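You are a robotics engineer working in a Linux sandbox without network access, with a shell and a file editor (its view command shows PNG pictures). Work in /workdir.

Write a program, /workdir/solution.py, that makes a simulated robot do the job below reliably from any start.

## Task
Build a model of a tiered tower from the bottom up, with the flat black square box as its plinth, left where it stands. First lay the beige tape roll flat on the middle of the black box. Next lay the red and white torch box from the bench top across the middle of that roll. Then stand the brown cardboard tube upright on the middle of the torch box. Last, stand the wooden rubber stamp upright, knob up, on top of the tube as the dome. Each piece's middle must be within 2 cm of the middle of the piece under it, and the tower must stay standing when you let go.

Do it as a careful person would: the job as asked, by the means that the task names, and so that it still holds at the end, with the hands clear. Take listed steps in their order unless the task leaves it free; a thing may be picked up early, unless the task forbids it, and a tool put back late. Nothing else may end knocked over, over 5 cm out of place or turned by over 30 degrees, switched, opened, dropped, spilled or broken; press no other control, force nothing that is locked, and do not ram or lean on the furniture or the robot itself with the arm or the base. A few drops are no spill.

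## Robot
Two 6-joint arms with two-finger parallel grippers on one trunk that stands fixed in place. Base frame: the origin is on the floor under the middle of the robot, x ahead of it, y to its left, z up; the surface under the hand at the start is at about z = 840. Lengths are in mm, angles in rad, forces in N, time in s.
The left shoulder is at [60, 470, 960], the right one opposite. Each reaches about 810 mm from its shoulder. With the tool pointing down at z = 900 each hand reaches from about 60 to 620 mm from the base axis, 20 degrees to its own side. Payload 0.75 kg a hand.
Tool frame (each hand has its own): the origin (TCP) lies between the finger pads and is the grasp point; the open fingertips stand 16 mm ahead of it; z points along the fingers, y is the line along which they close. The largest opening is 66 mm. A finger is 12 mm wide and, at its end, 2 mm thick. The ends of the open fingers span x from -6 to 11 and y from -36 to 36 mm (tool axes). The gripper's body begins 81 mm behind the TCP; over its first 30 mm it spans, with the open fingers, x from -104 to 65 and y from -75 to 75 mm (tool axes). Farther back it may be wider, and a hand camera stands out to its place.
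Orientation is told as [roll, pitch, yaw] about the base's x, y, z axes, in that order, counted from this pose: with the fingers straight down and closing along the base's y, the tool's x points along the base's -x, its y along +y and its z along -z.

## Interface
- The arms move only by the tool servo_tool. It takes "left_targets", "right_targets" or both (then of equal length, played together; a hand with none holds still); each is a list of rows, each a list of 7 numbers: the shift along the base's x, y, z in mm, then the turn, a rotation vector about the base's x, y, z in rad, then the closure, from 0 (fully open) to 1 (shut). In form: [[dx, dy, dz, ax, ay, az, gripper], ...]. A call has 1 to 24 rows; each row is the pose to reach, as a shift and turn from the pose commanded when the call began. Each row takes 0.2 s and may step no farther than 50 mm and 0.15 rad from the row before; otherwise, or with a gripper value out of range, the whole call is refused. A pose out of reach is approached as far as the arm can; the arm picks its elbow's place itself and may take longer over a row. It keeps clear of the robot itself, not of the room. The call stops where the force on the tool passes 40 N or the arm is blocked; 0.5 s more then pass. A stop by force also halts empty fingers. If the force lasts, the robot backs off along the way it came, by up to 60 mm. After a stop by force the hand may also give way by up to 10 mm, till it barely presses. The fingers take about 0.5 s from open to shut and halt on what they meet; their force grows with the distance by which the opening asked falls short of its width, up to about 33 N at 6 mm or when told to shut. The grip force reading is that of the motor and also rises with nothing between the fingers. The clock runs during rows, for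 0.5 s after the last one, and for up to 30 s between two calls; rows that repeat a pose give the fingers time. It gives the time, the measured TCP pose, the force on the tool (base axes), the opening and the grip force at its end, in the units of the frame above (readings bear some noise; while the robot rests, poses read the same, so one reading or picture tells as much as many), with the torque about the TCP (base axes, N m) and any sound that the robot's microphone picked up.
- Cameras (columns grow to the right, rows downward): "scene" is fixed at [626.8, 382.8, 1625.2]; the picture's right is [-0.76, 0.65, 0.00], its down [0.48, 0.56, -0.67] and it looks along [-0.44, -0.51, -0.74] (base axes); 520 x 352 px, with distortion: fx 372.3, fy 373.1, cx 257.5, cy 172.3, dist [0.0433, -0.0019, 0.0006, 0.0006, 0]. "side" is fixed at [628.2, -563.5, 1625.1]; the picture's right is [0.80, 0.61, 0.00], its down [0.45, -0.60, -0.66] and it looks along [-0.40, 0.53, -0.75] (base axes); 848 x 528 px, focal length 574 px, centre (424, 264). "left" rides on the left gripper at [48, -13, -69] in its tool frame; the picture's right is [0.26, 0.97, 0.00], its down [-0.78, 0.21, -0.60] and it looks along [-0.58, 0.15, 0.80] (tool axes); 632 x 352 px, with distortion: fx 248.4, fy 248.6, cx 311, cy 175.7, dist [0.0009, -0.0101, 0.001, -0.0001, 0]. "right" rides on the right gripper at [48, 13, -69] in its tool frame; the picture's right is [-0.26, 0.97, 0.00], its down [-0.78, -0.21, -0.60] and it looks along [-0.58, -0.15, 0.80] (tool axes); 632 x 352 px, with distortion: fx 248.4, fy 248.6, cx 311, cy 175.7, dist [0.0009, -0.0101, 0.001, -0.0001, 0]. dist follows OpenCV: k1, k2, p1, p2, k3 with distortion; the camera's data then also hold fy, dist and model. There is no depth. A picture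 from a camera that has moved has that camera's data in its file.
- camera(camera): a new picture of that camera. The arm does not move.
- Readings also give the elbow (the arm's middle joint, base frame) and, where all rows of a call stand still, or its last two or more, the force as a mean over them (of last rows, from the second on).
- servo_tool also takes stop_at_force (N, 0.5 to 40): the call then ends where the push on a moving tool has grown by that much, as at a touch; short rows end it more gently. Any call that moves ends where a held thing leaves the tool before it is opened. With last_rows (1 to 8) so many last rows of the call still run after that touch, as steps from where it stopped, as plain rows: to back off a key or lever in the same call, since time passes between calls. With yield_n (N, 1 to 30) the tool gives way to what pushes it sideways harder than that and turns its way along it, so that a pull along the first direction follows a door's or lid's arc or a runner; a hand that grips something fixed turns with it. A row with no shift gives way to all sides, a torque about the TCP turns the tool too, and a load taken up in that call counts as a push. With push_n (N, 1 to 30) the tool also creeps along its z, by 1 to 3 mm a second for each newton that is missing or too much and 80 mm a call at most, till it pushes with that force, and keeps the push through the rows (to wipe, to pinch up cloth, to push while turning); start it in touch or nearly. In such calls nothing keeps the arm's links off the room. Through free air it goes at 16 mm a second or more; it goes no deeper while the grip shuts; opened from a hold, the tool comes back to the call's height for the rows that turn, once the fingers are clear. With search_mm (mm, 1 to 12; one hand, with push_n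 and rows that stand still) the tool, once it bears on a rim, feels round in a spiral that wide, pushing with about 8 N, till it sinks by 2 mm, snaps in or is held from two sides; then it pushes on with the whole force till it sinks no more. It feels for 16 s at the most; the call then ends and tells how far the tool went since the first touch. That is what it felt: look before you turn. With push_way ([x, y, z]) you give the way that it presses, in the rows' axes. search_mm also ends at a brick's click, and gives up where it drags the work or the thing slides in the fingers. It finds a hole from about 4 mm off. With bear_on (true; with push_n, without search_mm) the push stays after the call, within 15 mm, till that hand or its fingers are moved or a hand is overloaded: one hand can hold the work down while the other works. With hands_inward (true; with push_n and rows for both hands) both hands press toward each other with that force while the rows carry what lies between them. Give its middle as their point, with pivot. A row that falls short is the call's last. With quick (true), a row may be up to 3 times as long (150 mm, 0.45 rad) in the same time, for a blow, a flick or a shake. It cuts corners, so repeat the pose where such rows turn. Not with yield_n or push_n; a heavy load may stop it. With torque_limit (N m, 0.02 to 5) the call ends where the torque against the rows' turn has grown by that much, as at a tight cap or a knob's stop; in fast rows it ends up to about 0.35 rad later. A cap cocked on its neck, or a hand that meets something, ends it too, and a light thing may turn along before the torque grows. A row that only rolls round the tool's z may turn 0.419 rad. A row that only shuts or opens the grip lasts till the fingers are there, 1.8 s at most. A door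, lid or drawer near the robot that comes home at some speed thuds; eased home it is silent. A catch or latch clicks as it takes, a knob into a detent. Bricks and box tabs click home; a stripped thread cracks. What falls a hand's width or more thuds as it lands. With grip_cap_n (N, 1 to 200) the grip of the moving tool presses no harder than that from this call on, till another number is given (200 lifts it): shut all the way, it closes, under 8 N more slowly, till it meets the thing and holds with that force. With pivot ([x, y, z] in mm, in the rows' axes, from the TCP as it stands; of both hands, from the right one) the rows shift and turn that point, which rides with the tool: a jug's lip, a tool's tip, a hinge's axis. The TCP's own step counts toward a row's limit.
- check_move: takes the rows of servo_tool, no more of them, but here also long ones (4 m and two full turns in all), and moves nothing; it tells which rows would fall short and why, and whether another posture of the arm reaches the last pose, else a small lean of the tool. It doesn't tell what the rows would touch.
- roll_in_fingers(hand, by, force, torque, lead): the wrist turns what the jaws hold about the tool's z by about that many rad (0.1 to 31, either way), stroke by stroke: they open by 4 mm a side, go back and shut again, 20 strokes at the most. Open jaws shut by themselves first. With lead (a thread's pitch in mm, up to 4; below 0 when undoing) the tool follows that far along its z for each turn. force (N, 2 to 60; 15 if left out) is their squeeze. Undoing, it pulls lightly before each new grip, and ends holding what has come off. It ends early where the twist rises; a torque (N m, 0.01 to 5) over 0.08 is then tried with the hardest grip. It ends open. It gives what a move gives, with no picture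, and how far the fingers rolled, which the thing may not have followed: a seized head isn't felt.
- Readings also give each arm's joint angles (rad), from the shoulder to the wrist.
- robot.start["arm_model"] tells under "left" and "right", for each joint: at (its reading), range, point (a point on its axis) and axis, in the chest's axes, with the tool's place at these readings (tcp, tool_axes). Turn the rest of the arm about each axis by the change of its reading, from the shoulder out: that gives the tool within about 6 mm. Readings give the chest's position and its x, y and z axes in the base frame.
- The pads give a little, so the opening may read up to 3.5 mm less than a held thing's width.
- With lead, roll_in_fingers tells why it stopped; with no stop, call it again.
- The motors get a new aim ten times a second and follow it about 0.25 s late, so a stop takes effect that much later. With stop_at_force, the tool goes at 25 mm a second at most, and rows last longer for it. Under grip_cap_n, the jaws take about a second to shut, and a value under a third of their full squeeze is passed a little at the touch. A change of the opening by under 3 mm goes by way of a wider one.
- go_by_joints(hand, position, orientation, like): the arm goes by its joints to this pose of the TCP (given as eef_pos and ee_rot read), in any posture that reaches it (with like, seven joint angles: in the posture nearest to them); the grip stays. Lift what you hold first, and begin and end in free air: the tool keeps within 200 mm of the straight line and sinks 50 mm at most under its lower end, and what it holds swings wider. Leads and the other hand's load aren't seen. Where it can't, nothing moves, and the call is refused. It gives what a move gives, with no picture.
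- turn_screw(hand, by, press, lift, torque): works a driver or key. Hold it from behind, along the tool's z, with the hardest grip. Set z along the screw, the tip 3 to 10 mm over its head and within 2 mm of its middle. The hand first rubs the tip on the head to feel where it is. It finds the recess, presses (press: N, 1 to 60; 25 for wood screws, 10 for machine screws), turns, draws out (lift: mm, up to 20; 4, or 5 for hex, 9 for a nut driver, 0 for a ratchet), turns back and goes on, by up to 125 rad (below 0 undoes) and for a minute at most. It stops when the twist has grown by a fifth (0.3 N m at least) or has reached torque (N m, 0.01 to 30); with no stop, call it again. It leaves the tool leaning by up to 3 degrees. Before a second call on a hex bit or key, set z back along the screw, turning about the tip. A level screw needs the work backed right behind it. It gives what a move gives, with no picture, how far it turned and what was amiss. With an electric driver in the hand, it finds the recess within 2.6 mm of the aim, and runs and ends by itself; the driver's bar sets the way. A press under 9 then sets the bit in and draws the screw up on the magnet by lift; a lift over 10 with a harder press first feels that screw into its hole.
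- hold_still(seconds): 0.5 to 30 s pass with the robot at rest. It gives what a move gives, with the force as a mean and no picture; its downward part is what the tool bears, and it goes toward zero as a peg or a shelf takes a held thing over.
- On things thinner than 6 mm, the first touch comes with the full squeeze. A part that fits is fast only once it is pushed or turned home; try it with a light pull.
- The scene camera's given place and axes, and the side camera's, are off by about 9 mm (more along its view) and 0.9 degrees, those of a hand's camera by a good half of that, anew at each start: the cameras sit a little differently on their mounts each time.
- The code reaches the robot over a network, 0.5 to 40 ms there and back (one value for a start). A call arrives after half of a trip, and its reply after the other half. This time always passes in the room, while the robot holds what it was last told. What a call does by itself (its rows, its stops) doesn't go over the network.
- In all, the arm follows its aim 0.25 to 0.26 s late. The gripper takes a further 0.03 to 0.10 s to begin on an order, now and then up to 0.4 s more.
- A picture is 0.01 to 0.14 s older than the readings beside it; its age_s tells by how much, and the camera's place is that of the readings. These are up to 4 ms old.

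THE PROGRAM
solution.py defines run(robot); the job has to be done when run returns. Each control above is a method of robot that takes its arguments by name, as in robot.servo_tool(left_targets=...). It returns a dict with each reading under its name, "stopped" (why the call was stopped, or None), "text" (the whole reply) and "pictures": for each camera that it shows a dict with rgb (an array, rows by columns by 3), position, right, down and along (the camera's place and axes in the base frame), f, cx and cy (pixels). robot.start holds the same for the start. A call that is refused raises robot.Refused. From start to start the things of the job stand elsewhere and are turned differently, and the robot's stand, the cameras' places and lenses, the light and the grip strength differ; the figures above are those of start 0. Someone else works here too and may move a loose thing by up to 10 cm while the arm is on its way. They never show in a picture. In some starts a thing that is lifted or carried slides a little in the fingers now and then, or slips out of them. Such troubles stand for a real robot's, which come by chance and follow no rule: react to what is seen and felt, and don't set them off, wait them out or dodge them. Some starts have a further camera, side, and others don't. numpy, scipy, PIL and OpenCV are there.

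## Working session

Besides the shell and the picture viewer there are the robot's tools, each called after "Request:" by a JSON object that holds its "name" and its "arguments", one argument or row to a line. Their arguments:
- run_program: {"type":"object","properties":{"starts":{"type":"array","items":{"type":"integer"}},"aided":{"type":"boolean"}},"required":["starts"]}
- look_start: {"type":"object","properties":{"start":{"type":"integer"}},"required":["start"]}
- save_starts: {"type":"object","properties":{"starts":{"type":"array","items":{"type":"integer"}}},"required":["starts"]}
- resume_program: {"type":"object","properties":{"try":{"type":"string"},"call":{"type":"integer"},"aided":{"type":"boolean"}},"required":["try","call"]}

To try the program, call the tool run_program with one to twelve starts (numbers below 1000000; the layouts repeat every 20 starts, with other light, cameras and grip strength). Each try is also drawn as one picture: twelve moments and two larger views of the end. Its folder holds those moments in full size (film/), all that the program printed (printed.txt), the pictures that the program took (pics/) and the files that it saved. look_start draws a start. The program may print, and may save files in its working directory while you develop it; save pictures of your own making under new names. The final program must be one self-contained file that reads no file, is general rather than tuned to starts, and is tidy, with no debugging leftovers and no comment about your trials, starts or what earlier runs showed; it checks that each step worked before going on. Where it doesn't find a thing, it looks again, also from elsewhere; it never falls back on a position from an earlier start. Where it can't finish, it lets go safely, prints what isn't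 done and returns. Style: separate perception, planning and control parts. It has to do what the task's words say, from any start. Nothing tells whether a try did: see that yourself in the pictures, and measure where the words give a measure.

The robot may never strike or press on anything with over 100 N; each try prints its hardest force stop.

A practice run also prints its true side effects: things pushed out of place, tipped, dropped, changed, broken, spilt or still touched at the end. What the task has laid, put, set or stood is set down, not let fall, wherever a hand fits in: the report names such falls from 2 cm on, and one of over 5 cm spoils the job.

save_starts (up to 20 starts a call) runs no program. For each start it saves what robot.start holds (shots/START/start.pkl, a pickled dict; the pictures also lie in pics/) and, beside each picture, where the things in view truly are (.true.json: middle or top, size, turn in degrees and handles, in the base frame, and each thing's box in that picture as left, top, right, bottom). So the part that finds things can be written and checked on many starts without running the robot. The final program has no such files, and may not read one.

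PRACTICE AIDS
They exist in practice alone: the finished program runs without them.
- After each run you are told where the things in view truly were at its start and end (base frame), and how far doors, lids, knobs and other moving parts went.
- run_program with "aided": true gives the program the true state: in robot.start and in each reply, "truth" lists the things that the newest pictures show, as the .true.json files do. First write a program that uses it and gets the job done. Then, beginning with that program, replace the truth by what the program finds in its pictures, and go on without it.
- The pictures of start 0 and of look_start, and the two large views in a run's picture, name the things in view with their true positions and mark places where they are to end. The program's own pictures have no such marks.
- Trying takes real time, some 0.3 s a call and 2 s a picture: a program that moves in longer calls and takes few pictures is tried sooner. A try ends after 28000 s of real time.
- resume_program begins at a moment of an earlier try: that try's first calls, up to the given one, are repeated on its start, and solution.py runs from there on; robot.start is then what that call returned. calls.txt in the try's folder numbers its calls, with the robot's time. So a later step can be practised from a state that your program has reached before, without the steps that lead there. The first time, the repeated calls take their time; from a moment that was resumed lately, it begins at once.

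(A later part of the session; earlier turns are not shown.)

Request:
{"name": "run_program", "arguments": {
  "starts": [223,224,225,232,233,226,227,234,236,238],
  "aided": true
}}

```text
start 223: the program ran to its end; ended at 398 s after 215 calls; force stops 0; side effects: none; picture: runs/011_start223/film.png
truly, at the start (base frame, mm): beige tape roll middle [338.0, 243.0, 864.0], turned -132.0 degrees; flat dark box middle [380.0, 50.0, 865.0], turned -90.0 degrees; torch box middle [341.0, -213.0, 865.0], turned -90.0 degrees; empty label core middle [474.0, 198.0, 892.0], turned -151.0 degrees; rubber stamp middle [472.0, -203.0, 879.0], turned -90.0 degrees; small carton front flap middle [527.0, -335.0, 995.0], turned to 104.0 degrees (shut 0.0, open 110.0); small carton left flap middle [595.0, -243.0, 990.0], turned to 108.0 degrees (shut 0.0, open 110.0)
truly, at the end (base frame, mm): beige tape roll middle [382.0, 51.0, 914.0], turned -143.0 degrees; flat dark box middle [380.0, 50.0, 865.0], turned -90.0 degrees; torch box middle [380.0, 50.0, 963.0], turned -122.0 degrees; empty label core middle [379.0, 50.0, 1040.0], turned 171.0 degrees; rubber stamp middle [377.0, 51.0, 1131.0], turned -30.0 degrees; small carton front flap middle [527.0, -335.0, 995.0], turned to 104.0 degrees (shut 0.0, open 110.0); small carton right flap middle [595.0, -422.0, 991.0], turned to 98.0 degrees (shut 0.0, open 110.0); small carton left flap middle [595.0, -243.0, 990.0], turned to 108.0 degrees (shut 0.0, open 110.0); small carton back flap middle [662.0, -335.0, 995.0], turned to 102.0 degrees (shut 0.0, open 110.0); small carton middle [595.0, -335.0, 902.0], turned -90.0 degrees
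truly, parts that move: small carton front flap turns from 0 (shut) to 110 (open) degrees: 104 at the start, 104 to 104 on the way, 104 at the end; small carton left flap turns from 0 (shut) to 110 (open) degrees: 108 at the start, 108 to 108 on the way, 108 at the end; small carton right flap turns from 0 (shut) to 110 (open) degrees: 98 at the start, 98 to 98 on the way, 98 at the end; small carton back flap turns from 0 (shut) to 110 (open) degrees: 102 at the start, 102 to 102 on the way, 102 at the end; huge carton right flap turns from 0 (shut) to 150 (open) degrees: 241 at the start, 241 to 241 on the way, 241 at the end
[277] Taking stock: the rubber stamp has slipped out.
[398] Done: the tower stands.

start 224: the program ran to its end; ended at 1202 s after 701 calls; force stops 0; side effects: none; picture: runs/011_start224/film.png
truly, at the start (base frame, mm): beige tape roll middle [393.0, 246.0, 864.0], turned 175.0 degrees; flat dark box middle [464.0, 51.0, 865.0], turned 77.0 degrees; torch box middle [395.0, -226.0, 865.0], turned -90.0 degrees; empty label core middle [530.0, 231.0, 892.0], turned -59.0 degrees; rubber stamp middle [586.0, -130.0, 879.0], turned -90.0 degrees; small carton front flap middle [627.0, -335.0, 995.0], turned to 104.0 degrees (shut 0.0, open 110.0)
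truly, at the end (base frame, mm): beige tape roll middle [464.0, 51.0, 914.0], turned 154.0 degrees; flat dark box middle [464.0, 51.0, 865.0], turned 77.0 degrees; torch box middle [395.0, -226.0, 865.0], turned -90.0 degrees; empty label core middle [530.0, 231.0, 892.0], turned -59.0 degrees; rubber stamp middle [586.0, -130.0, 879.0], turned -90.0 degrees; small carton front flap middle [627.0, -335.0, 995.0], turned to 104.0 degrees (shut 0.0, open 110.0); small carton right flap middle [695.0, -422.0, 991.0], turned to 98.0 degrees (shut 0.0, open 110.0); small carton left flap middle [695.0, -243.0, 990.0], turned to 108.0 degrees (shut 0.0, open 110.0)
truly, parts that move: small carton front flap turns from 0 (shut) to 110 (open) degrees: 104 at the start, 104 to 104 on the way, 104 at the end; small carton left flap turns from 0 (shut) to 110 (open) degrees: 108 at the start, 108 to 108 on the way, 108 at the end; small carton right flap turns from 0 (shut) to 110 (open) degrees: 98 at the start, 98 to 98 on the way, 98 at the end; small carton back flap turns from 0 (shut) to 110 (open) degrees: 102 at the start, 102 to 102 on the way, 102 at the end
[46] Taking stock: the tape roll has moved.
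[165] Taking stock: the torch box is not seen where it should be.
[207] Taking stock: the torch box is not seen where it should be.
[251] Taking stock: the torch box is not seen where it should be.
[304] Taking stock: the torch box is not seen where it should be.
[347] Taking stock: the torch box is not seen where it should be.
[389] Taking stock: the torch box is not seen where it should be.
[431] Taking stock: the torch box is not seen where it should be.
[475] Taking stock: the torch box is not seen where it should be.
[519] Taking stock: the torch box is not seen where it should be.
[562] Taking stock: the torch box is not seen where it should be.
[603] Taking stock: the torch box is not seen where it should be.
[646] Taking stock: the torch box is not seen where it should be.
[688] Taking stock: the torch box is not seen where it should be.
[729] Taking stock: the torch box is not seen where it should be.
[773] Taking stock: the torch box is not seen where it should be.
[818] Taking stock: the torch box is not seen where it should be.
[865] Taking stock: the torch box is not seen where it should be.
[911] Taking stock: the torch box is not seen where it should be.
[955] Taking stock: the torch box is not seen where it should be.
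[1000] Taking stock: the torch box is not seen where it should be.
[1049] Taking stock: the torch box is not seen where it should be.
[1098] Taking stock: the torch box is not seen where it should be.
[1144] Taking stock: the torch box is not seen where it should be.
[1188] Taking stock: the torch box is not seen where it should be.
[1202] Not done: the torch box is not on the middle of the tape roll.
[1202] Not done: the cardboard tube is not on the middle of the torch box.
[1202] Not done: the rubber stamp is not on the middle of the cardboard tube.

start 225: the program ran to its end; ended at 381 s after 197 calls; force stops 0; side effects: none; picture: runs/011_start225/film.png
truly, at the start (base frame, mm): beige tape roll middle [354.0, 234.0, 864.0], turned 10.0 degrees; flat dark box middle [429.0, -10.0, 865.0], turned 178.0 degrees; torch box middle [342.0, -266.0, 865.0], turned -90.0 degrees; empty label core middle [516.0, 213.0, 892.0], turned -3.0 degrees; rubber stamp middle [537.0, -235.0, 879.0], turned -90.0 degrees; small carton front flap middle [577.0, -385.0, 995.0], turned to 104.0 degrees (shut 0.0, open 110.0); small carton left flap middle [645.0, -293.0, 990.0], turned to 108.0 degrees (shut 0.0, open 110.0)
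truly, at the end (base frame, mm): beige tape roll middle [430.0, -8.0, 914.0], turned 8.0 degrees; flat dark box middle [429.0, -10.0, 865.0], turned 178.0 degrees; torch box middle [428.0, -8.0, 963.0], turned -104.0 degrees; empty label core middle [427.0, -7.0, 1040.0], turned -49.0 degrees; rubber stamp middle [428.0, -9.0, 1131.0], turned -38.0 degrees; small carton front flap middle [577.0, -385.0, 995.0], turned to 104.0 degrees (shut 0.0, open 110.0); small carton left flap middle [645.0, -293.0, 990.0], turned to 108.0 degrees (shut 0.0, open 110.0); small carton right flap middle [645.0, -472.0, 991.0], turned to 98.0 degrees (shut 0.0, open 110.0); small carton back flap middle [712.0, -385.0, 995.0], turned to 102.0 degrees (shut 0.0, open 110.0); small carton middle [645.0, -385.0, 902.0], turned -90.0 degrees; wide carton front flap middle [494.0, 738.0, 1048.0], turned to 221.2 degrees (shut 0.0, open 150.0)
truly, parts that move: small carton front flap turns from 0 (shut) to 110 (open) degrees: 104 at the start, 104 to 104 on the way, 104 at the end; small carton left flap turns from 0 (shut) to 110 (open) degrees: 108 at the start, 108 to 108 on the way, 108 at the end; huge carton front flap turns from 0 (shut) to 150 (open) degrees: 236 at the start, 236 to 236 on the way, 236 at the end; wide carton front flap turns from 0 (shut) to 150 (open) degrees: 221.2 at the start, 221.2 to 221.2 on the way, 221.2 at the end; huge carton right flap turns from 0 (shut) to 150 (open) degrees: 241 at the start, 241 to 241 on the way, 241 at the end; ochre carton front flap turns from 0 (shut) to 150 (open) degrees: 218.2 at the start, 218.2 to 218.2 on the way, 218.2 at the end; wide carton right flap turns from 0 (shut) to 150 (open) degrees: 226.2 at the start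, 226.2 to 226.2 on the way, 226.2 at the end; ochre carton right flap turns from 0 (shut) to 150 (open) degrees: 217.2 at the start, 217.2 to 217.2 on the way, 217.2 at the end
[46] Taking stock: the tape roll has moved.
[324] Taking stock: the rubber stamp has slipped out.
[380] Done: the tower stands.

start 232: the program ran to its end; ended at 444 s after 227 calls; force stops 0; side effects: none; picture: runs/011_start232/film.png
truly, at the start (base frame, mm): beige tape roll middle [358.0, 199.0, 864.0], turned -24.0 degrees; flat dark box middle [430.0, 0.0, 865.0], turned -90.0 degrees; torch box middle [406.0, -217.0, 865.0], turned -90.0 degrees; empty label core middle [467.0, 142.0, 892.0], turned 79.0 degrees; rubber stamp middle [468.0, -243.0, 879.0], turned -90.0 degrees; small carton front flap middle [577.0, -385.0, 995.0], turned to 104.0 degrees (shut 0.0, open 110.0); small carton left flap middle [645.0, -293.0, 990.0], turned to 108.0 degrees (shut 0.0, open 110.0)
truly, at the end (base frame, mm): beige tape roll middle [431.0, 0.0, 914.0], turned -45.0 degrees; flat dark box middle [430.0, 0.0, 865.0], turned -90.0 degrees; torch box middle [429.0, 0.0, 963.0], turned 27.0 degrees; empty label core middle [430.0, 2.0, 1040.0], turned 33.0 degrees; rubber stamp middle [428.0, 2.0, 1131.0], turned -92.0 degrees; small carton front flap middle [577.0, -385.0, 995.0], turned to 104.0 degrees (shut 0.0, open 110.0); small carton left flap middle [645.0, -293.0, 990.0], turned to 108.0 degrees (shut 0.0, open 110.0); small carton right flap middle [645.0, -472.0, 991.0], turned to 98.0 degrees (shut 0.0, open 110.0); small carton back flap middle [712.0, -385.0, 995.0], turned to 102.0 degrees (shut 0.0, open 110.0); small carton middle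 [645.0, -385.0, 902.0], turned -90.0 degrees
truly, parts that move: small carton front flap turns from 0 (shut) to 110 (open) degrees: 104 at the start, 104 to 104 on the way, 104 at the end; small carton left flap turns from 0 (shut) to 110 (open) degrees: 108 at the start, 108 to 108 on the way, 108 at the end; small carton right flap turns from 0 (shut) to 110 (open) degrees: 98 at the start, 98 to 98 on the way, 98 at the end; small carton back flap turns from 0 (shut) to 110 (open) degrees: 102 at the start, 102 to 102 on the way, 102 at the end
[310] Taking stock: the rubber stamp has slipped out.
[444] Done: the tower stands.

start 233: the program ran to its end; ended at 314 s after 184 calls; force stops 0; side effects: none; picture: runs/011_start233/film.png
truly, at the start (base frame, mm): beige tape roll middle [339.0, 154.0, 864.0], turned 125.0 degrees; flat dark box middle [410.0, -89.0, 865.0], turned 3.0 degrees; torch box middle [344.0, -379.0, 865.0], turned -90.0 degrees; empty label core middle [486.0, 83.0, 892.0], turned 114.0 degrees; rubber stamp middle [467.0, -300.0, 879.0], turned -90.0 degrees; small carton left flap middle [595.0, -343.0, 990.0], turned to 108.0 degrees (shut 0.0, open 110.0); small carton front flap middle [527.0, -435.0, 995.0], turned to 104.0 degrees (shut 0.0, open 110.0); small carton middle [595.0, -435.0, 902.0], turned -90.0 degrees
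truly, at the end (base frame, mm): beige tape roll middle [409.0, -89.0, 914.0], turned 92.0 degrees; flat dark box middle [410.0, -89.0, 865.0], turned 3.0 degrees; torch box middle [409.0, -89.0, 963.0], turned -133.0 degrees; empty label core middle [410.0, -87.0, 1040.0], turned 62.0 degrees; rubber stamp middle [407.0, -89.0, 1131.0], turned -42.0 degrees; small carton front flap middle [527.0, -435.0, 995.0], turned to 104.0 degrees (shut 0.0, open 110.0); small carton left flap middle [595.0, -343.0, 990.0], turned to 108.0 degrees (shut 0.0, open 110.0); small carton right flap middle [595.0, -522.0, 991.0], turned to 98.0 degrees (shut 0.0, open 110.0); large carton front flap middle [495.0, 690.0, 1143.0], turned to 213.3 degrees (shut 0.0, open 150.0); ochre carton front flap middle [467.0, 696.0, 1104.0], turned to 218.2 degrees (shut 0.0, open 150.0); wide carton front flap middle [444.0, 688.0, 1048.0], turned to 221.2 degrees (shut 0.0, open 150.0); tall carton front flap middle [525.0, 689.0, 1183.0], turned to 211.3 degrees (shut 0.0, open 150.0); small carton back flap middle [662.0, -435.0, 995.0], turned to 102.0 degrees (shut 0.0, open 110.0); small carton middle [595.0, -435.0, 902.0], turned -90.0 degrees; huge carton front flap middle [431.0, 702.0, 981.0], turned to 236.0 degrees (shut 0.0, open 150.0)
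truly, parts that move: small carton left flap turns from 0 (shut) to 110 (open) degrees: 108 at the start, 108 to 108 on the way, 108 at the end; small carton front flap turns from 0 (shut) to 110 (open) degrees: 104 at the start, 104 to 104 on the way, 104 at the end; small carton right flap turns from 0 (shut) to 110 (open) degrees: 98 at the start, 98 to 98 on the way, 98 at the end; small carton back flap turns from 0 (shut) to 110 (open) degrees: 102 at the start, 102 to 102 on the way, 102 at the end; huge carton right flap turns from 0 (shut) to 150 (open) degrees: 241 at the start, 241 to 241 on the way, 241 at the end; ochre carton front flap turns from 0 (shut) to 150 (open) degrees: 218.2 at the start, 218.2 to 218.2 on the way, 218.2 at the end; tall carton front flap turns from 0 (shut) to 150 (open) degrees: 211.3 at the start, 211.3 to 211.3 on the way, 211.3 at the end; large carton front flap turns from 0 (shut) to 150 (open) degrees: 213.3 at the start, 213.3 to 213.3 on the way, 213.3 at the end
[314] Done: the tower stands.

start 226: the program ran to its end; ended at 339 s after 187 calls; force stops 0; side effects: none; picture: runs/011_start226/film.png
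truly, at the start (base frame, mm): beige tape roll middle [418.0, 239.0, 864.0], turned 98.0 degrees; flat dark box middle [442.0, -3.0, 865.0], turned -79.0 degrees; torch box middle [414.0, -324.0, 865.0], turned -90.0 degrees; empty label core middle [506.0, 257.0, 892.0], turned 88.0 degrees; rubber stamp middle [500.0, -298.0, 879.0], turned -90.0 degrees
truly, at the end (base frame, mm): beige tape roll middle [441.0, -2.0, 914.0], turned 80.0 degrees; flat dark box middle [442.0, -3.0, 865.0], turned -79.0 degrees; torch box middle [441.0, -3.0, 963.0], turned -142.0 degrees; empty label core middle [442.0, -3.0, 1040.0], turned 28.0 degrees; rubber stamp middle [440.0, -3.0, 1131.0], turned -23.0 degrees; small carton front flap middle [627.0, -385.0, 995.0], turned to 104.0 degrees (shut 0.0, open 110.0); small carton left flap middle [695.0, -293.0, 990.0], turned to 108.0 degrees (shut 0.0, open 110.0); small carton right flap middle [695.0, -472.0, 991.0], turned to 98.0 degrees (shut 0.0, open 110.0)
truly, parts that move: small carton front flap turns from 0 (shut) to 110 (open) degrees: 104 at the start, 104 to 104 on the way, 104 at the end; small carton left flap turns from 0 (shut) to 110 (open) degrees: 108 at the start, 108 to 108 on the way, 108 at the end; small carton right flap turns from 0 (shut) to 110 (open) degrees: 98 at the start, 98 to 98 on the way, 98 at the end; small carton back flap turns from 0 (shut) to 110 (open) degrees: 102 at the start, 102 to 102 on the way, 102 at the end; huge carton right flap turns from 0 (shut) to 150 (open) degrees: 241 at the start, 241 to 241 on the way, 241 at the end; wide carton right flap turns from 0 (shut) to 150 (open) degrees: 226.2 at the start, 226.2 to 226.2 on the way, 226.2 at the end
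[339] Done: the tower stands.

start 227: the program ran to its end; ended at 403 s after 215 calls; force stops 0; side effects: none; picture: runs/011_start227/film.png
truly, at the start (base frame, mm): beige tape roll middle [349.0, 213.0, 864.0], turned 67.0 degrees; flat dark box middle [430.0, 0.0, 865.0], turned -90.0 degrees; torch box middle [392.0, -308.0, 865.0], turned -90.0 degrees; empty label core middle [495.0, 151.0, 892.0], turned 180.0 degrees; rubber stamp middle [403.0, -156.0, 879.0], turned -90.0 degrees; small carton front flap middle [577.0, -385.0, 995.0], turned to 104.0 degrees (shut 0.0, open 110.0); small carton left flap middle [645.0, -293.0, 990.0], turned to 108.0 degrees (shut 0.0, open 110.0)
truly, at the end (base frame, mm): beige tape roll middle [433.0, 0.0, 914.0], turned 37.0 degrees; flat dark box middle [430.0, 0.0, 865.0], turned -90.0 degrees; torch box middle [432.0, 1.0, 963.0], turned -105.0 degrees; empty label core middle [431.0, 1.0, 1040.0], turned 145.0 degrees; rubber stamp middle [432.0, -2.0, 1131.0], turned -112.0 degrees; small carton front flap middle [577.0, -385.0, 995.0], turned to 104.0 degrees (shut 0.0, open 110.0); small carton left flap middle [645.0, -293.0, 990.0], turned to 108.0 degrees (shut 0.0, open 110.0); small carton right flap middle [645.0, -472.0, 991.0], turned to 98.0 degrees (shut 0.0, open 110.0); small carton back flap middle [712.0, -385.0, 995.0], turned to 102.0 degrees (shut 0.0, open 110.0); small carton middle [645.0, -385.0, 902.0], turned -90.0 degrees
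truly, parts that move: small carton front flap turns from 0 (shut) to 110 (open) degrees: 104 at the start, 104 to 104 on the way, 104 at the end; small carton left flap turns from 0 (shut) to 110 (open) degrees: 108 at the start, 108 to 108 on the way, 108 at the end; small carton right flap turns from 0 (shut) to 110 (open) degrees: 98 at the start, 98 to 98 on the way, 98 at the end; small carton back flap turns from 0 (shut) to 110 (open) degrees: 102 at the start, 102 to 102 on the way, 102 at the end; huge carton right flap turns from 0 (shut) to 150 (open) degrees: 241 at the start, 241 to 241 on the way, 241 at the end
[106] Taking stock: the torch box is not seen where it should be.
[161] Taking stock: the torch box is not where it was.
[403] Done: the tower stands.

start 234: the program ran to its end; ended at 388 s after 223 calls; force stops 0; side effects: none; picture: runs/011_start234/film.png
truly, at the start (base frame, mm): beige tape roll middle [420.0, 272.0, 864.0], turned -97.0 degrees; flat dark box middle [430.0, 50.0, 865.0], turned -90.0 degrees; torch box middle [374.0, -255.0, 865.0], turned -90.0 degrees; empty label core middle [548.0, 201.0, 892.0], turned -52.0 degrees; rubber stamp middle [436.0, -227.0, 879.0], turned -90.0 degrees; small carton front flap middle [577.0, -335.0, 995.0], turned to 104.0 degrees (shut 0.0, open 110.0); small carton left flap middle [645.0, -243.0, 990.0], turned to 108.0 degrees (shut 0.0, open 110.0)
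truly, at the end (base frame, mm): beige tape roll middle [427.0, 50.0, 914.0], turned -115.0 degrees; flat dark box middle [430.0, 50.0, 865.0], turned -90.0 degrees; torch box middle [422.0, 52.0, 963.0], turned -101.0 degrees; empty label core middle [421.0, 51.0, 1040.0], turned -91.0 degrees; rubber stamp middle [419.0, 50.0, 1131.0], turned -30.0 degrees; small carton front flap middle [577.0, -335.0, 995.0], turned to 104.0 degrees (shut 0.0, open 110.0); small carton right flap middle [645.0, -422.0, 991.0], turned to 98.0 degrees (shut 0.0, open 110.0); small carton left flap middle [645.0, -243.0, 990.0], turned to 108.0 degrees (shut 0.0, open 110.0); small carton back flap middle [712.0, -335.0, 995.0], turned to 102.0 degrees (shut 0.0, open 110.0); small carton middle [645.0, -335.0, 902.0], turned -90.0 degrees
truly, parts that move: small carton front flap turns from 0 (shut) to 110 (open) degrees: 104 at the start, 104 to 104 on the way, 104 at the end; small carton left flap turns from 0 (shut) to 110 (open) degrees: 108 at the start, 108 to 108 on the way, 108 at the end; huge carton right flap turns from 0 (shut) to 150 (open) degrees: 241 at the start, 241 to 241 on the way, 241 at the end; small carton right flap turns from 0 (shut) to 110 (open) degrees: 98 at the start, 98 to 98 on the way, 98 at the end; small carton back flap turns from 0 (shut) to 110 (open) degrees: 102 at the start, 102 to 102 on the way, 102 at the end; wide carton right flap turns from 0 (shut) to 150 (open) degrees: 226.2 at the start, 226.2 to 226.2 on the way, 226.2 at the end
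[132] Taking stock: the torch box has slipped out.
[388] Done: the tower stands.

start 236: the program ran to its end; ended at 387 s after 215 calls; force stops 0; side effects: none; picture: runs/011_start236/film.png
truly, at the start (base frame, mm): beige tape roll middle [420.0, 190.0, 864.0], turned -90.0 degrees; flat dark box middle [475.0, -24.0, 865.0], turned 106.0 degrees; torch box middle [453.0, -274.0, 865.0], turned -90.0 degrees; empty label core middle [515.0, 200.0, 892.0], turned -34.0 degrees; rubber stamp middle [526.0, -206.0, 879.0], turned -90.0 degrees
truly, at the end (base frame, mm): beige tape roll middle [475.0, -22.0, 914.0], turned -127.0 degrees; flat dark box middle [475.0, -24.0, 865.0], turned 106.0 degrees; torch box middle [474.0, -23.0, 963.0], turned -145.0 degrees; empty label core middle [474.0, -22.0, 1040.0], turned -90.0 degrees; rubber stamp middle [473.0, -23.0, 1131.0], turned -41.0 degrees; small carton front flap middle [627.0, -385.0, 995.0], turned to 104.0 degrees (shut 0.0, open 110.0); small carton left flap middle [695.0, -293.0, 990.0], turned to 108.0 degrees (shut 0.0, open 110.0); small carton right flap middle [695.0, -472.0, 991.0], turned to 98.0 degrees (shut 0.0, open 110.0)
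truly, parts that move: small carton front flap turns from 0 (shut) to 110 (open) degrees: 104 at the start, 104 to 104 on the way, 104 at the end; small carton left flap turns from 0 (shut) to 110 (open) degrees: 108 at the start, 108 to 108 on the way, 108 at the end; small carton right flap turns from 0 (shut) to 110 (open) degrees: 98 at the start, 98 to 98 on the way, 98 at the end; small carton back flap turns from 0 (shut) to 110 (open) degrees: 102 at the start, 102 to 102 on the way, 102 at the end; huge carton right flap turns from 0 (shut) to 150 (open) degrees: 241 at the start, 241 to 241 on the way, 241 at the end
[139] Taking stock: the right hand was stopped: stopped in row 8 (right hand): the held thing left the tool; the commanded pose is now the measured one.
[387] Done: the tower stands.

start 238: the program ran to its end; ended at 336 s after 190 calls; force stops 0; side effects: none; picture: runs/011_start238/film.png
truly, at the start (base frame, mm): beige tape roll middle [408.0, 253.0, 864.0], turned 85.0 degrees; flat dark box middle [455.0, 13.0, 865.0], turned 87.0 degrees; torch box middle [378.0, -202.0, 865.0], turned -90.0 degrees; empty label core middle [554.0, 182.0, 892.0], turned -178.0 degrees; rubber stamp middle [548.0, -247.0, 879.0], turned -90.0 degrees
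truly, at the end (base frame, mm): beige tape roll middle [453.0, 14.0, 914.0], turned 62.0 degrees; flat dark box middle [455.0, 13.0, 865.0], turned 87.0 degrees; torch box middle [452.0, 15.0, 963.0], turned -129.0 degrees; empty label core middle [454.0, 18.0, 1040.0], turned 140.0 degrees; rubber stamp middle [453.0, 17.0, 1131.0], turned -39.0 degrees; small carton front flap middle [627.0, -385.0, 995.0], turned to 104.0 degrees (shut 0.0, open 110.0); small carton left flap middle [695.0, -293.0, 990.0], turned to 108.0 degrees (shut 0.0, open 110.0); small carton right flap middle [695.0, -472.0, 991.0], turned to 98.0 degrees (shut 0.0, open 110.0)
truly, parts that move: small carton front flap turns from 0 (shut) to 110 (open) degrees: 104 at the start, 104 to 104 on the way, 104 at the end; small carton left flap turns from 0 (shut) to 110 (open) degrees: 108 at the start, 108 to 108 on the way, 108 at the end; small carton right flap turns from 0 (shut) to 110 (open) degrees: 98 at the start, 98 to 98 on the way, 98 at the end; small carton back flap turns from 0 (shut) to 110 (open) degrees: 102 at the start, 102 to 102 on the way, 102 at the end; huge carton right flap turns from 0 (shut) to 150 (open) degrees: 241 at the start, 241 to 241 on the way, 241 at the end; wide carton right flap turns from 0 (shut) to 150 (open) degrees: 226.2 at the start, 226.2 to 226.2 on the way, 226.2 at the end
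[336] Done: the tower stands.
```

```bash
cd /workdir && cat src/30_perception.py | head -420
```

```text
# ======================================================================================
# Perception
# ======================================================================================

class Picture:
    """One picture with its lens, its edges and its colours."""
    DIRECTIONS = 12
    SPREADS = (5, 2.5, 1)      # px that an edge is smeared over, from coarse to fine
    FAINT = 2.5                # Lab units a pixel at which an edge counts half

    def __init__(self, camera, data):
        self.camera = camera
        self.focal = np.array([data["f"], data.get("fy", data["f"])])
        self.centre = np.array([data["cx"], data["cy"]])
        self.distortion = data.get("dist", np.zeros(5))
        self.pose = frame_of_axes([data["right"], data["down"], data["along"]], data["position"])
        self.rgb = np.asarray(data["rgb"], np.float32)
        self.size = np.array(self.rgb.shape[1::-1])
        self.lab = cv2.GaussianBlur(cv2.cvtColor(self.rgb / 255, cv2.COLOR_RGB2Lab), (0, 0), 0.7)
        self.bench_colour = None
        self._maps, self._likeness = None, {}

    def project(self, pose, points):
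        """Pixels and depths of points, for the camera at that pose."""
        local = (points - pose[:3, 3]) @ pose[:3, :3]
        depth = local[..., 2]
        x, y = (np.clip(local[..., i] / np.maximum(depth, 5), -1.8, 1.8) for i in (0, 1))
        k1, k2, p1, p2, k3 = self.distortion
        r = x * x + y * y
        radial = 1 + r * (k1 + r * (k2 + r * k3))
        bent = np.stack([x * radial + 2 * p1 * x * y + p2 * (r + 2 * x * x),
                         y * radial + 2 * p2 * x * y + p1 * (r + 2 * y * y)], -1)
        return bent * self.focal + self.centre, depth

    def shows(self, pixels, depth):
        return (depth > 20) & (pixels > 3).all(-1) & (pixels < self.size - 4).all(-1)

    def index(self, pixels):
        """Rows and columns of the nearest pixels."""
        whole = np.clip(np.rint(pixels).astype(int), 0, self.size - 1)
        return whole[..., 1], whole[..., 0]

    def edge_evidence(self, level, pixels, normals):
        """From 0 to 1: whether there is an edge with that normal near each pixel."""
        if self._maps is None:
            self._maps = self._edge_maps()
        angle = np.arctan2(normals[..., 1], normals[..., 0])
        direction = np.rint(angle * self.DIRECTIONS / np.pi).astype(int) % self.DIRECTIONS
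        return self._maps[level][(direction, *self.index(pixels))] / 255

    def _edge_maps(self):
        dx, dy = cv2.Sobel(self.lab, -1, 1, 0) / 8, cv2.Sobel(self.lab, -1, 0, 1) / 8
        xx, xy, yy = (cv2.transform(p, np.ones((1, 3))) for p in (dx * dx, dx * dy, dy * dy))
        maps = [[] for _ in self.SPREADS]
        for angle in np.arange(self.DIRECTIONS) * np.pi / self.DIRECTIONS:
            c, s = float(np.cos(angle)), float(np.sin(angle))
            across = np.maximum(c * c * xx + 2 * c * s * xy + s * s * yy, 0)
            along = np.maximum(xx + yy - across, 0)
            sharp = (255 * self._worth(np.sqrt(across), np.sqrt(along))).astype(np.uint8)
            for level, spread in zip(maps, self.SPREADS):
                disc = cv2.getStructuringElement(cv2.MORPH_ELLIPSE, (int(spread) * 2 + 1,) * 2)
                wide = cv2.dilate(sharp, disc) if spread > 1 else sharp
                level.append(cv2.GaussianBlur(wide, (0, 0), 0.6 * spread))
        return np.array(maps)

    def _worth(self, across, along):
        power = np.maximum(across - 1.2 * along, 0) ** 2
        return power / (power + self.FAINT ** 2)

    def nearest_edges(self, pixels, normals, spread):
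        """How far along each normal the likeliest edge lies, and the trust in it (0 to 1)."""
        reach = np.ceil(3 * spread.max()) + 1
        offsets = np.arange(-reach, reach + 0.1, 0.5)

        def profile(aside):
            start = pixels + aside * normals[:, ::-1] * [-1, 1]
            at = (start[:, None] + offsets[:, None] * normals[:, None]).astype(np.float32)
            return cv2.remap(self.lab, at[..., 0], at[..., 1], cv2.INTER_LINEAR,
                             borderMode=cv2.BORDER_REPLICATE)

        left, middle, right = profile(-1), profile(0), profile(1)
        colours = (left + 2 * middle + right) / 4
        slope = cv2.GaussianBlur(norm(colours[:, 2:] - colours[:, :-2], axis=2), (3, 1), 0.8)
        before, here, after = slope[:, :-2], slope[:, 1:-1], slope[:, 2:]
        peak = (here > before) & (here >= after)
        curve = np.minimum(before - 2 * here + after, -1e-6)
        places = offsets[2:-2] + 0.25 * peak * (before - after) / curve
        worth = peak * self._worth(here, 0.7 * norm(right - left, axis=2)[:, 2:-2] / 2)
        worth *= np.exp(-0.5 * (places / spread[:, None]) ** 2)
        best = np.arange(len(pixels)), worth.argmax(1)
        return places[best], worth[best] / (worth[best] + 0.15)

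    def wood_colour(self):
        """The typical colour of the orange bench top, or None if too little of it shows."""
        red, green, blue = cv2.blur(self.rgb, (5, 5)).reshape(-1, 3).T
        wood = (red > 50) & (blue < 0.3 * red) & (green > 0.35 * red) & (green < 0.8 * red)
        return np.median(self.rgb.reshape(-1, 3)[wood], axis=0) if wood.mean() > 0.03 else None

    def likeness(self, piece):
        """From 0 to 1: how well each pixel's colour, told from the bench's, suits the piece."""
        if piece not in self._likeness:
            red, green, blue = cv2.split(cv2.GaussianBlur(self.rgb, (0, 0), 0.8) + 2)
            bench_red, bench_green, _ = self.bench_colour + 2
            features = (np.log(green / red * bench_red / bench_green),
                        blue / np.sqrt(red * green), np.log(green / bench_green))
            self._likeness[piece] = np.max([np.prod([
                np.clip(np.minimum(value - low, high - value) / soft + 0.7, 0, 1)
                for value, (low, high), soft in zip(features, ranges, (0.12, 0.12, 0.4))], axis=0)
                for ranges in piece.colours], axis=0)
        return self._likeness[piece]


class Belief:
    """A Gaussian belief about the arms' errors, the cameras' places and the pieces' poses."""
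    JOINT_ERROR = np.radians([1.0, 1.0, 1.0, 3.0, 2.5, 1.2])
    JOINT_SAG = np.radians([0.0, 0.1, 0.1, 0.5, 0.8, 0.0])      # for 100 mm of lever
    JOINT_WOBBLE = np.radians([0.12, 0.15, 0.15, 0.3, 0.3, 0.3])
    WOBBLE_TRAVEL = 0.5         # rad of motion over which the wobble becomes a new one

    def __init__(self, arms, readings, pictures):
        self.arms, self.readings = arms, readings
        self.values, self.slots, self.priors = {}, {}, {}
        self.covariance = np.zeros((0, 0))
        self.known = set()      # pieces whose pose is believed
        self.loose = set()      # of these, the ones that may be a good way off it
        self.holder = {}        # the hand that holds a piece; its pose is then in that tool frame
        for hand in HANDS:
            self._add(("offset", hand), np.zeros(6), self.JOINT_ERROR)
            self._add(("sag", hand), np.zeros(6), self.JOINT_SAG)
            self._add(("wobble", hand), np.zeros(6), self.JOINT_WOBBLE)
            self._add(("base", hand), np.zeros(3), [3.0] * 3)
            self._add(("tip", hand), np.zeros(3), [2.0, 2.0, 3.5])
        for name, picture in pictures.items():
            if name in HANDS:
                mount = inv(arms[name].pose(readings[name].joints)) @ picture.pose
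                self._add(("camera", name), mount, [4.5] * 3 + [0.008] * 3)
            else:
                self._add(("camera", name), picture.pose, [11.0] * 3 + [0.014] * 3)
        for piece in TOWER:
            self._add(piece, np.eye(4), np.zeros(6))

    def _add(self, key, value, spread):
        start = len(self.covariance)
        self.values[key], self.slots[key] = value, slice(start, start + len(spread))
        self.covariance = np.pad(self.covariance, (0, len(spread)))
        self.priors[key] = np.diag(np.square(spread))
        self.covariance[self.slots[key], self.slots[key]] = self.priors[key]

    def copy(self):
        twin = object.__new__(Belief)
        twin.__dict__ = {name: value.copy() for name, value in self.__dict__.items()}
        return twin

    def stepped(self, step):
        """The values after a step through the space of all unknowns."""
        values = dict(self.values)
        for key, slot in self.slots.items():
            if step[slot].any():
                old = values[key]
                values[key] = nudged(old, step[slot]) if old.ndim == 2 else old + step[slot]
        return values

    # ---- poses that follow from the belief

    def joint_error(self, hand, joints, values=None):
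        values = values or self.values
        tool, axes, points = self.arms[hand].chain(joints)
        arm = apply(tool, [0, 0, -100]) - points
        lever = (axes[:, 1] * arm[:, 0] - axes[:, 0] * arm[:, 1]) / 100
        return values["offset", hand] + values["wobble", hand] + values["sag", hand] * lever

    def tool(self, hand, values=None, joints=None):
        """Where the fingers truly are, now or at other joint readings."""
        values = values or self.values
        joints = self.readings[hand].joints if joints is None else joints
        flange = self.arms[hand].pose(joints + self.joint_error(hand, joints, values))
        return shifted(flange, values["base", hand]) @ frame(position=values["tip", hand])

    def joints_for(self, hand, pose):
        """The joint readings at which the fingers truly have that pose, or None."""
        flange = shifted(pose @ frame(position=-self.values["tip", hand]),
                         -self.values["base", hand])
        joints = self.arms[hand].joints(flange)
        return None if joints is None else joints - self.joint_error(hand, joints)

    def camera(self, name, values=None):
        values = values or self.values
        own = values["camera", name]
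        return self.tool(name, values) @ own if name in HANDS else own

    def pose(self, body, values=None):
        """The pose of a piece or of a hand."""
        values = values or self.values
        if body in HANDS:
            return self.tool(body, values)
        if body in self.holder:
            return self.tool(self.holder[body], values) @ values[body]
        return values[body]

    def middle(self, piece):
        return piece.middle(self.pose(piece))

    def pieces(self):
        return [piece for piece in TOWER if piece in self.known]

    def load(self, hand):
        return next((piece for piece, holder in self.holder.items() if holder == hand), None)

    def stands_on(self, piece, support, within):
        """Whether the piece stands free and upright on the support, that near to its middle."""
        if not {piece, support} <= self.known - set(self.holder):
            return False
        offset = self.middle(piece) - self.middle(support)
        return (norm(offset[:2]) <= within and lean_of(self.pose(piece)) < 0.12
                and abs(offset[2] - (piece.height + support.height) / 2) < 7)

    def _derivative(self, pose_of, keys):
        """How a pose shifts and turns with each unknown."""
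        pose, size = pose_of(self.values), len(self.covariance)
        columns = np.zeros((6, size))
        for key in keys:
            for i in range(size)[self.slots[key]]:
                moved = pose_of(self.stepped(1e-3 * (np.arange(size) == i)))
                columns[:, i] = step_between(pose, moved) / 1e-3
        return columns

    def _arm_keys(self, hand):
        return [(kind, hand) for kind in ("offset", "sag", "wobble", "base", "tip") if hand]

    def motion(self, body, camera):
        """How a body moves against a camera with each unknown: a twist about the origin."""
        hand = body if body in HANDS else self.holder.get(body)
        body_keys = self._arm_keys(hand) + ([] if body in HANDS else [body])
        camera_keys = self._arm_keys(camera if camera in HANDS else None) + [("camera", camera)]
        total = 0
        for sign, keys, pose_of in ((1, body_keys, lambda v: self.pose(body, v)),
                                    (-1, camera_keys, lambda v: self.camera(camera, v))):
            if hand == camera:
                keys = [key for key in keys if key not in self._arm_keys(hand)]
            twist = self._derivative(pose_of, keys)
            twist[:3] += np.cross(pose_of(self.values)[:3, 3], twist[3:].T).T
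            total = total + sign * twist
        return total

    # ---- what happens between pictures

    def read(self, readings):
        for hand in HANDS:
            travel = norm(readings[hand].joints - self.readings[hand].joints)
            kept, slot = np.exp(-travel / self.WOBBLE_TRAVEL), self.slots["wobble", hand]
            self.values["wobble", hand] = self.values["wobble", hand] * kept
            self.covariance[slot] *= kept
            self.covariance[:, slot] *= kept
            self.covariance[slot, slot] += np.diag(self.JOINT_WOBBLE ** 2 * (1 - kept ** 2))
        self.readings = readings

    def doubt(self, piece, spread, drop=0):
        """The piece may have moved by about that much (three shifts, three turns).

        A held piece first slides down by drop. It moves along the tool's axes and turns about
        the fingertips.
        """
        motion = np.diag(np.array(spread, float))
        if piece in self.holder:
            down = -self.tool(self.holder[piece])[2, :3]
            self.values[piece] = shifted(self.values[piece], drop * down)
            motion[:3] += np.cross(motion[3:].T, self.values[piece][:3, 3]).T
        self.covariance[self.slots[piece], self.slots[piece]] += motion @ motion.T
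        self.loose.add(piece)

    def distrust(self, camera):
        """Opens again what has been learnt about a camera and the arm that it rides on."""
        for key in self._arm_keys(camera if camera in HANDS else None) + [("camera", camera)]:
            self.covariance[self.slots[key], self.slots[key]] += self.priors[key]

    def put(self, piece, pose, spread):
        """Believes the piece to be free and near that pose, whatever was believed before."""
        self.forget(piece)
        self.known.add(piece)
        self.values[piece] = pose
        self.doubt(piece, spread)

    def forget(self, piece):
        self.known.discard(piece)
        self.loose.discard(piece)
        self.holder.pop(piece, None)
        self.covariance[self.slots[piece]] = 0
        self.covariance[:, self.slots[piece]] = 0

    def hand_over(self, piece, hand):
        """From now on the piece moves with that hand, or, with None, stays where it is."""
        def anew(values):
            pose = self.pose(piece, values)
            return inv(self.tool(hand, values)) @ pose if hand else pose

        change = np.eye(len(self.covariance))
        keys = self._arm_keys(hand or self.holder[piece]) + [piece]
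        change[self.slots[piece]] = self._derivative(anew, keys)
        self.covariance = change @ self.covariance @ change.T
        self.values[piece] = anew(self.values)
        if hand:
            self.holder[piece] = hand
        else:
            del self.holder[piece]


class View:
    """What a picture should show, by the belief."""

    def __init__(self, belief, picture, values=None):
        self.belief, self.picture = belief, picture
        self.camera = belief.camera(picture.camera, values)
        self.eye = self.camera[:3, 3]
        self.poses = {body: belief.pose(body, values) for body in [*belief.pieces(), *HANDS]}
        self.screens = [(piece, solid, inv(self.poses[piece]), -0.2)
                        for piece in belief.pieces() for solid in piece.solids]
        for hand, reading in belief.readings.items():
            own = hand == picture.camera
            for part, place in hand_parts(reading.opening)[:4 if own else None]:
                self.screens.append((hand, part, inv(self.poses[hand] @ place), 1.2 if own else 3))
            for link in [] if own else belief.arms[hand].links(reading.joints):
                self.screens.append((hand, LINK, inv(link), 3))

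    def visible(self, points, body, inside=False):
        """Which points on (or inside) a body nothing hides."""
        seen = self.picture.shows(*self.picture.project(self.camera, points))
        for owner, solid, into, margin in self.screens:
            if owner == body and (inside or body in HANDS) or not seen.any():
                continue
            seen[seen] = ~solid.hides(apply(into, self.eye), apply(into, points[seen]),
                                      -0.8 if owner == body else margin)
        return seen

    def outline(self, body, gap, pose=None):
        """Points about gap px apart on the edges of a piece or of the fingers, with tangents."""
        pose = self.poses[body] if pose is None else pose
        eye = apply(inv(pose), self.eye)
        if body in HANDS:
            half = np.array([0, self.belief.readings[body].opening / 2, 0])
            edges = [along_line((start + half) * [1, side, 1], (end + half) * [1, side, 1], 2)
                     for start, end in np.array(FINGER_EDGES) for side in (-1, 1)]
        else:
            spacing = gap * max(70, norm(eye - UP * body.height / 2)) / self.picture.focal[0]
            edges = [solid.outline(eye, spacing) for solid in body.solids]
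        points, tangents = stacked(edges)
        return apply(pose, points), tangents @ pose[:3, :3].T

    def count(self, body):
        """How many of its edge points are in sight."""
        return self.visible(self.outline(body, 4)[0], body).sum()

    def normals(self, points, tangents):
        """The pixels of edge points, the edges' normals there and the depths."""
        pixels, depth = self.picture.project(self.camera, points)
        along = unit(self.picture.project(self.camera, points + 0.05 * tangents)[0] - pixels)
        return pixels, along[..., ::-1] * [-1, 1], depth

    def edges(self, bodies, motions, gap):
        """All visible edge points: body number, pixel, normal, depth, motion with the unknowns."""
        rows = []
        for number, body in enumerate(bodies):
            points, tangents = self.outline(body, gap)
            seen = self.visible(points, body)
            points, tangents = points[seen], tangents[seen]
            pixels, normals, depth = self.normals(points, tangents)
            shift = np.stack([self.picture.project(self.camera, points + 0.01 * axis)[0] - pixels
                              for axis in np.eye(3)], -1) / 0.01
            twist = np.concatenate([shift, np.cross(points[:, None], shift)], -1)
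            rows.append((np.full(len(points), number), pixels, normals, depth,
                         twist @ motions[number]))
        return [np.concatenate(column) for column in zip(*rows)]

    def colour_match(self, piece):
        """The share of the piece that is in sight, and how well the colours there suit it."""
        points = apply(self.poses[piece], piece.body)
        seen = self.visible(points, piece, inside=True)
        if seen.sum() < 3 or self.picture.bench_colour is None:
            return seen.mean(), 0.5
        pixels, _ = self.picture.project(self.camera, points[seen])
        return seen.mean(), self.picture.likeness(piece)[self.picture.index(pixels)].mean()


class Match:
    """The belief that best lays the outlines of some bodies on the edges in a picture."""
    FEWEST_POINTS = 20

    def __init__(self, belief, picture, bodies, first_step=None):
        self.belief, self.picture, self.bodies = belief, picture, bodies
        self.motions = [belief.motion(body, picture.camera) for body in bodies]
        spread, axes = np.linalg.eigh(belief.covariance)
        self.root = axes * np.sqrt(np.maximum(spread, 0))
        self.support = dict.fromkeys(bodies, 0.0)      # share of its outline found
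        self.count = dict.fromkeys(bodies, 0)
        self.information = np.eye(len(self.root))
        self.guess = (self._search() if first_step is None
                      else np.linalg.lstsq(self.root, first_step, 1e-8)[0])
        for spread in (2.2, 1.5, 1.0, 0.8, 0.8):
            self._refine(spread)

    def _edges(self, guess, gap):
        view = View(self.belief, self.picture, self.belief.stepped(self.root @ guess))
        *rest, motion = view.edges(self.bodies, self.motions, gap)
        return *rest, motion @ self.root

    def _search(self):
        """Tries many draws from the belief and breeds the best, on ever sharper edges."""
        nothing = np.zeros(len(self.root))
        _, pixels, normals, _, motion = self._edges(nothing, 6)
        if len(pixels) < 8:
            return nothing
        keep = np.unique(np.linspace(0, len(pixels) - 1, 160).astype(int))
        pixels, normals, motion = pixels[keep], normals[keep], motion[keep].reshape(-1, len(nothing))
        _, sizes, modes = np.linalg.svd(motion / np.sqrt(len(pixels)), full_matrices=False)
        sizes, modes = sizes[:8], modes[:8]
        if sizes[0] < 1.5:
            return nothing
        motion = motion @ modes.T
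        random = np.random.default_rng(0)
        draws = random.normal(size=(2000 if sizes[0] > 5 else 400, len(sizes)))
        draws[0] = 0
```

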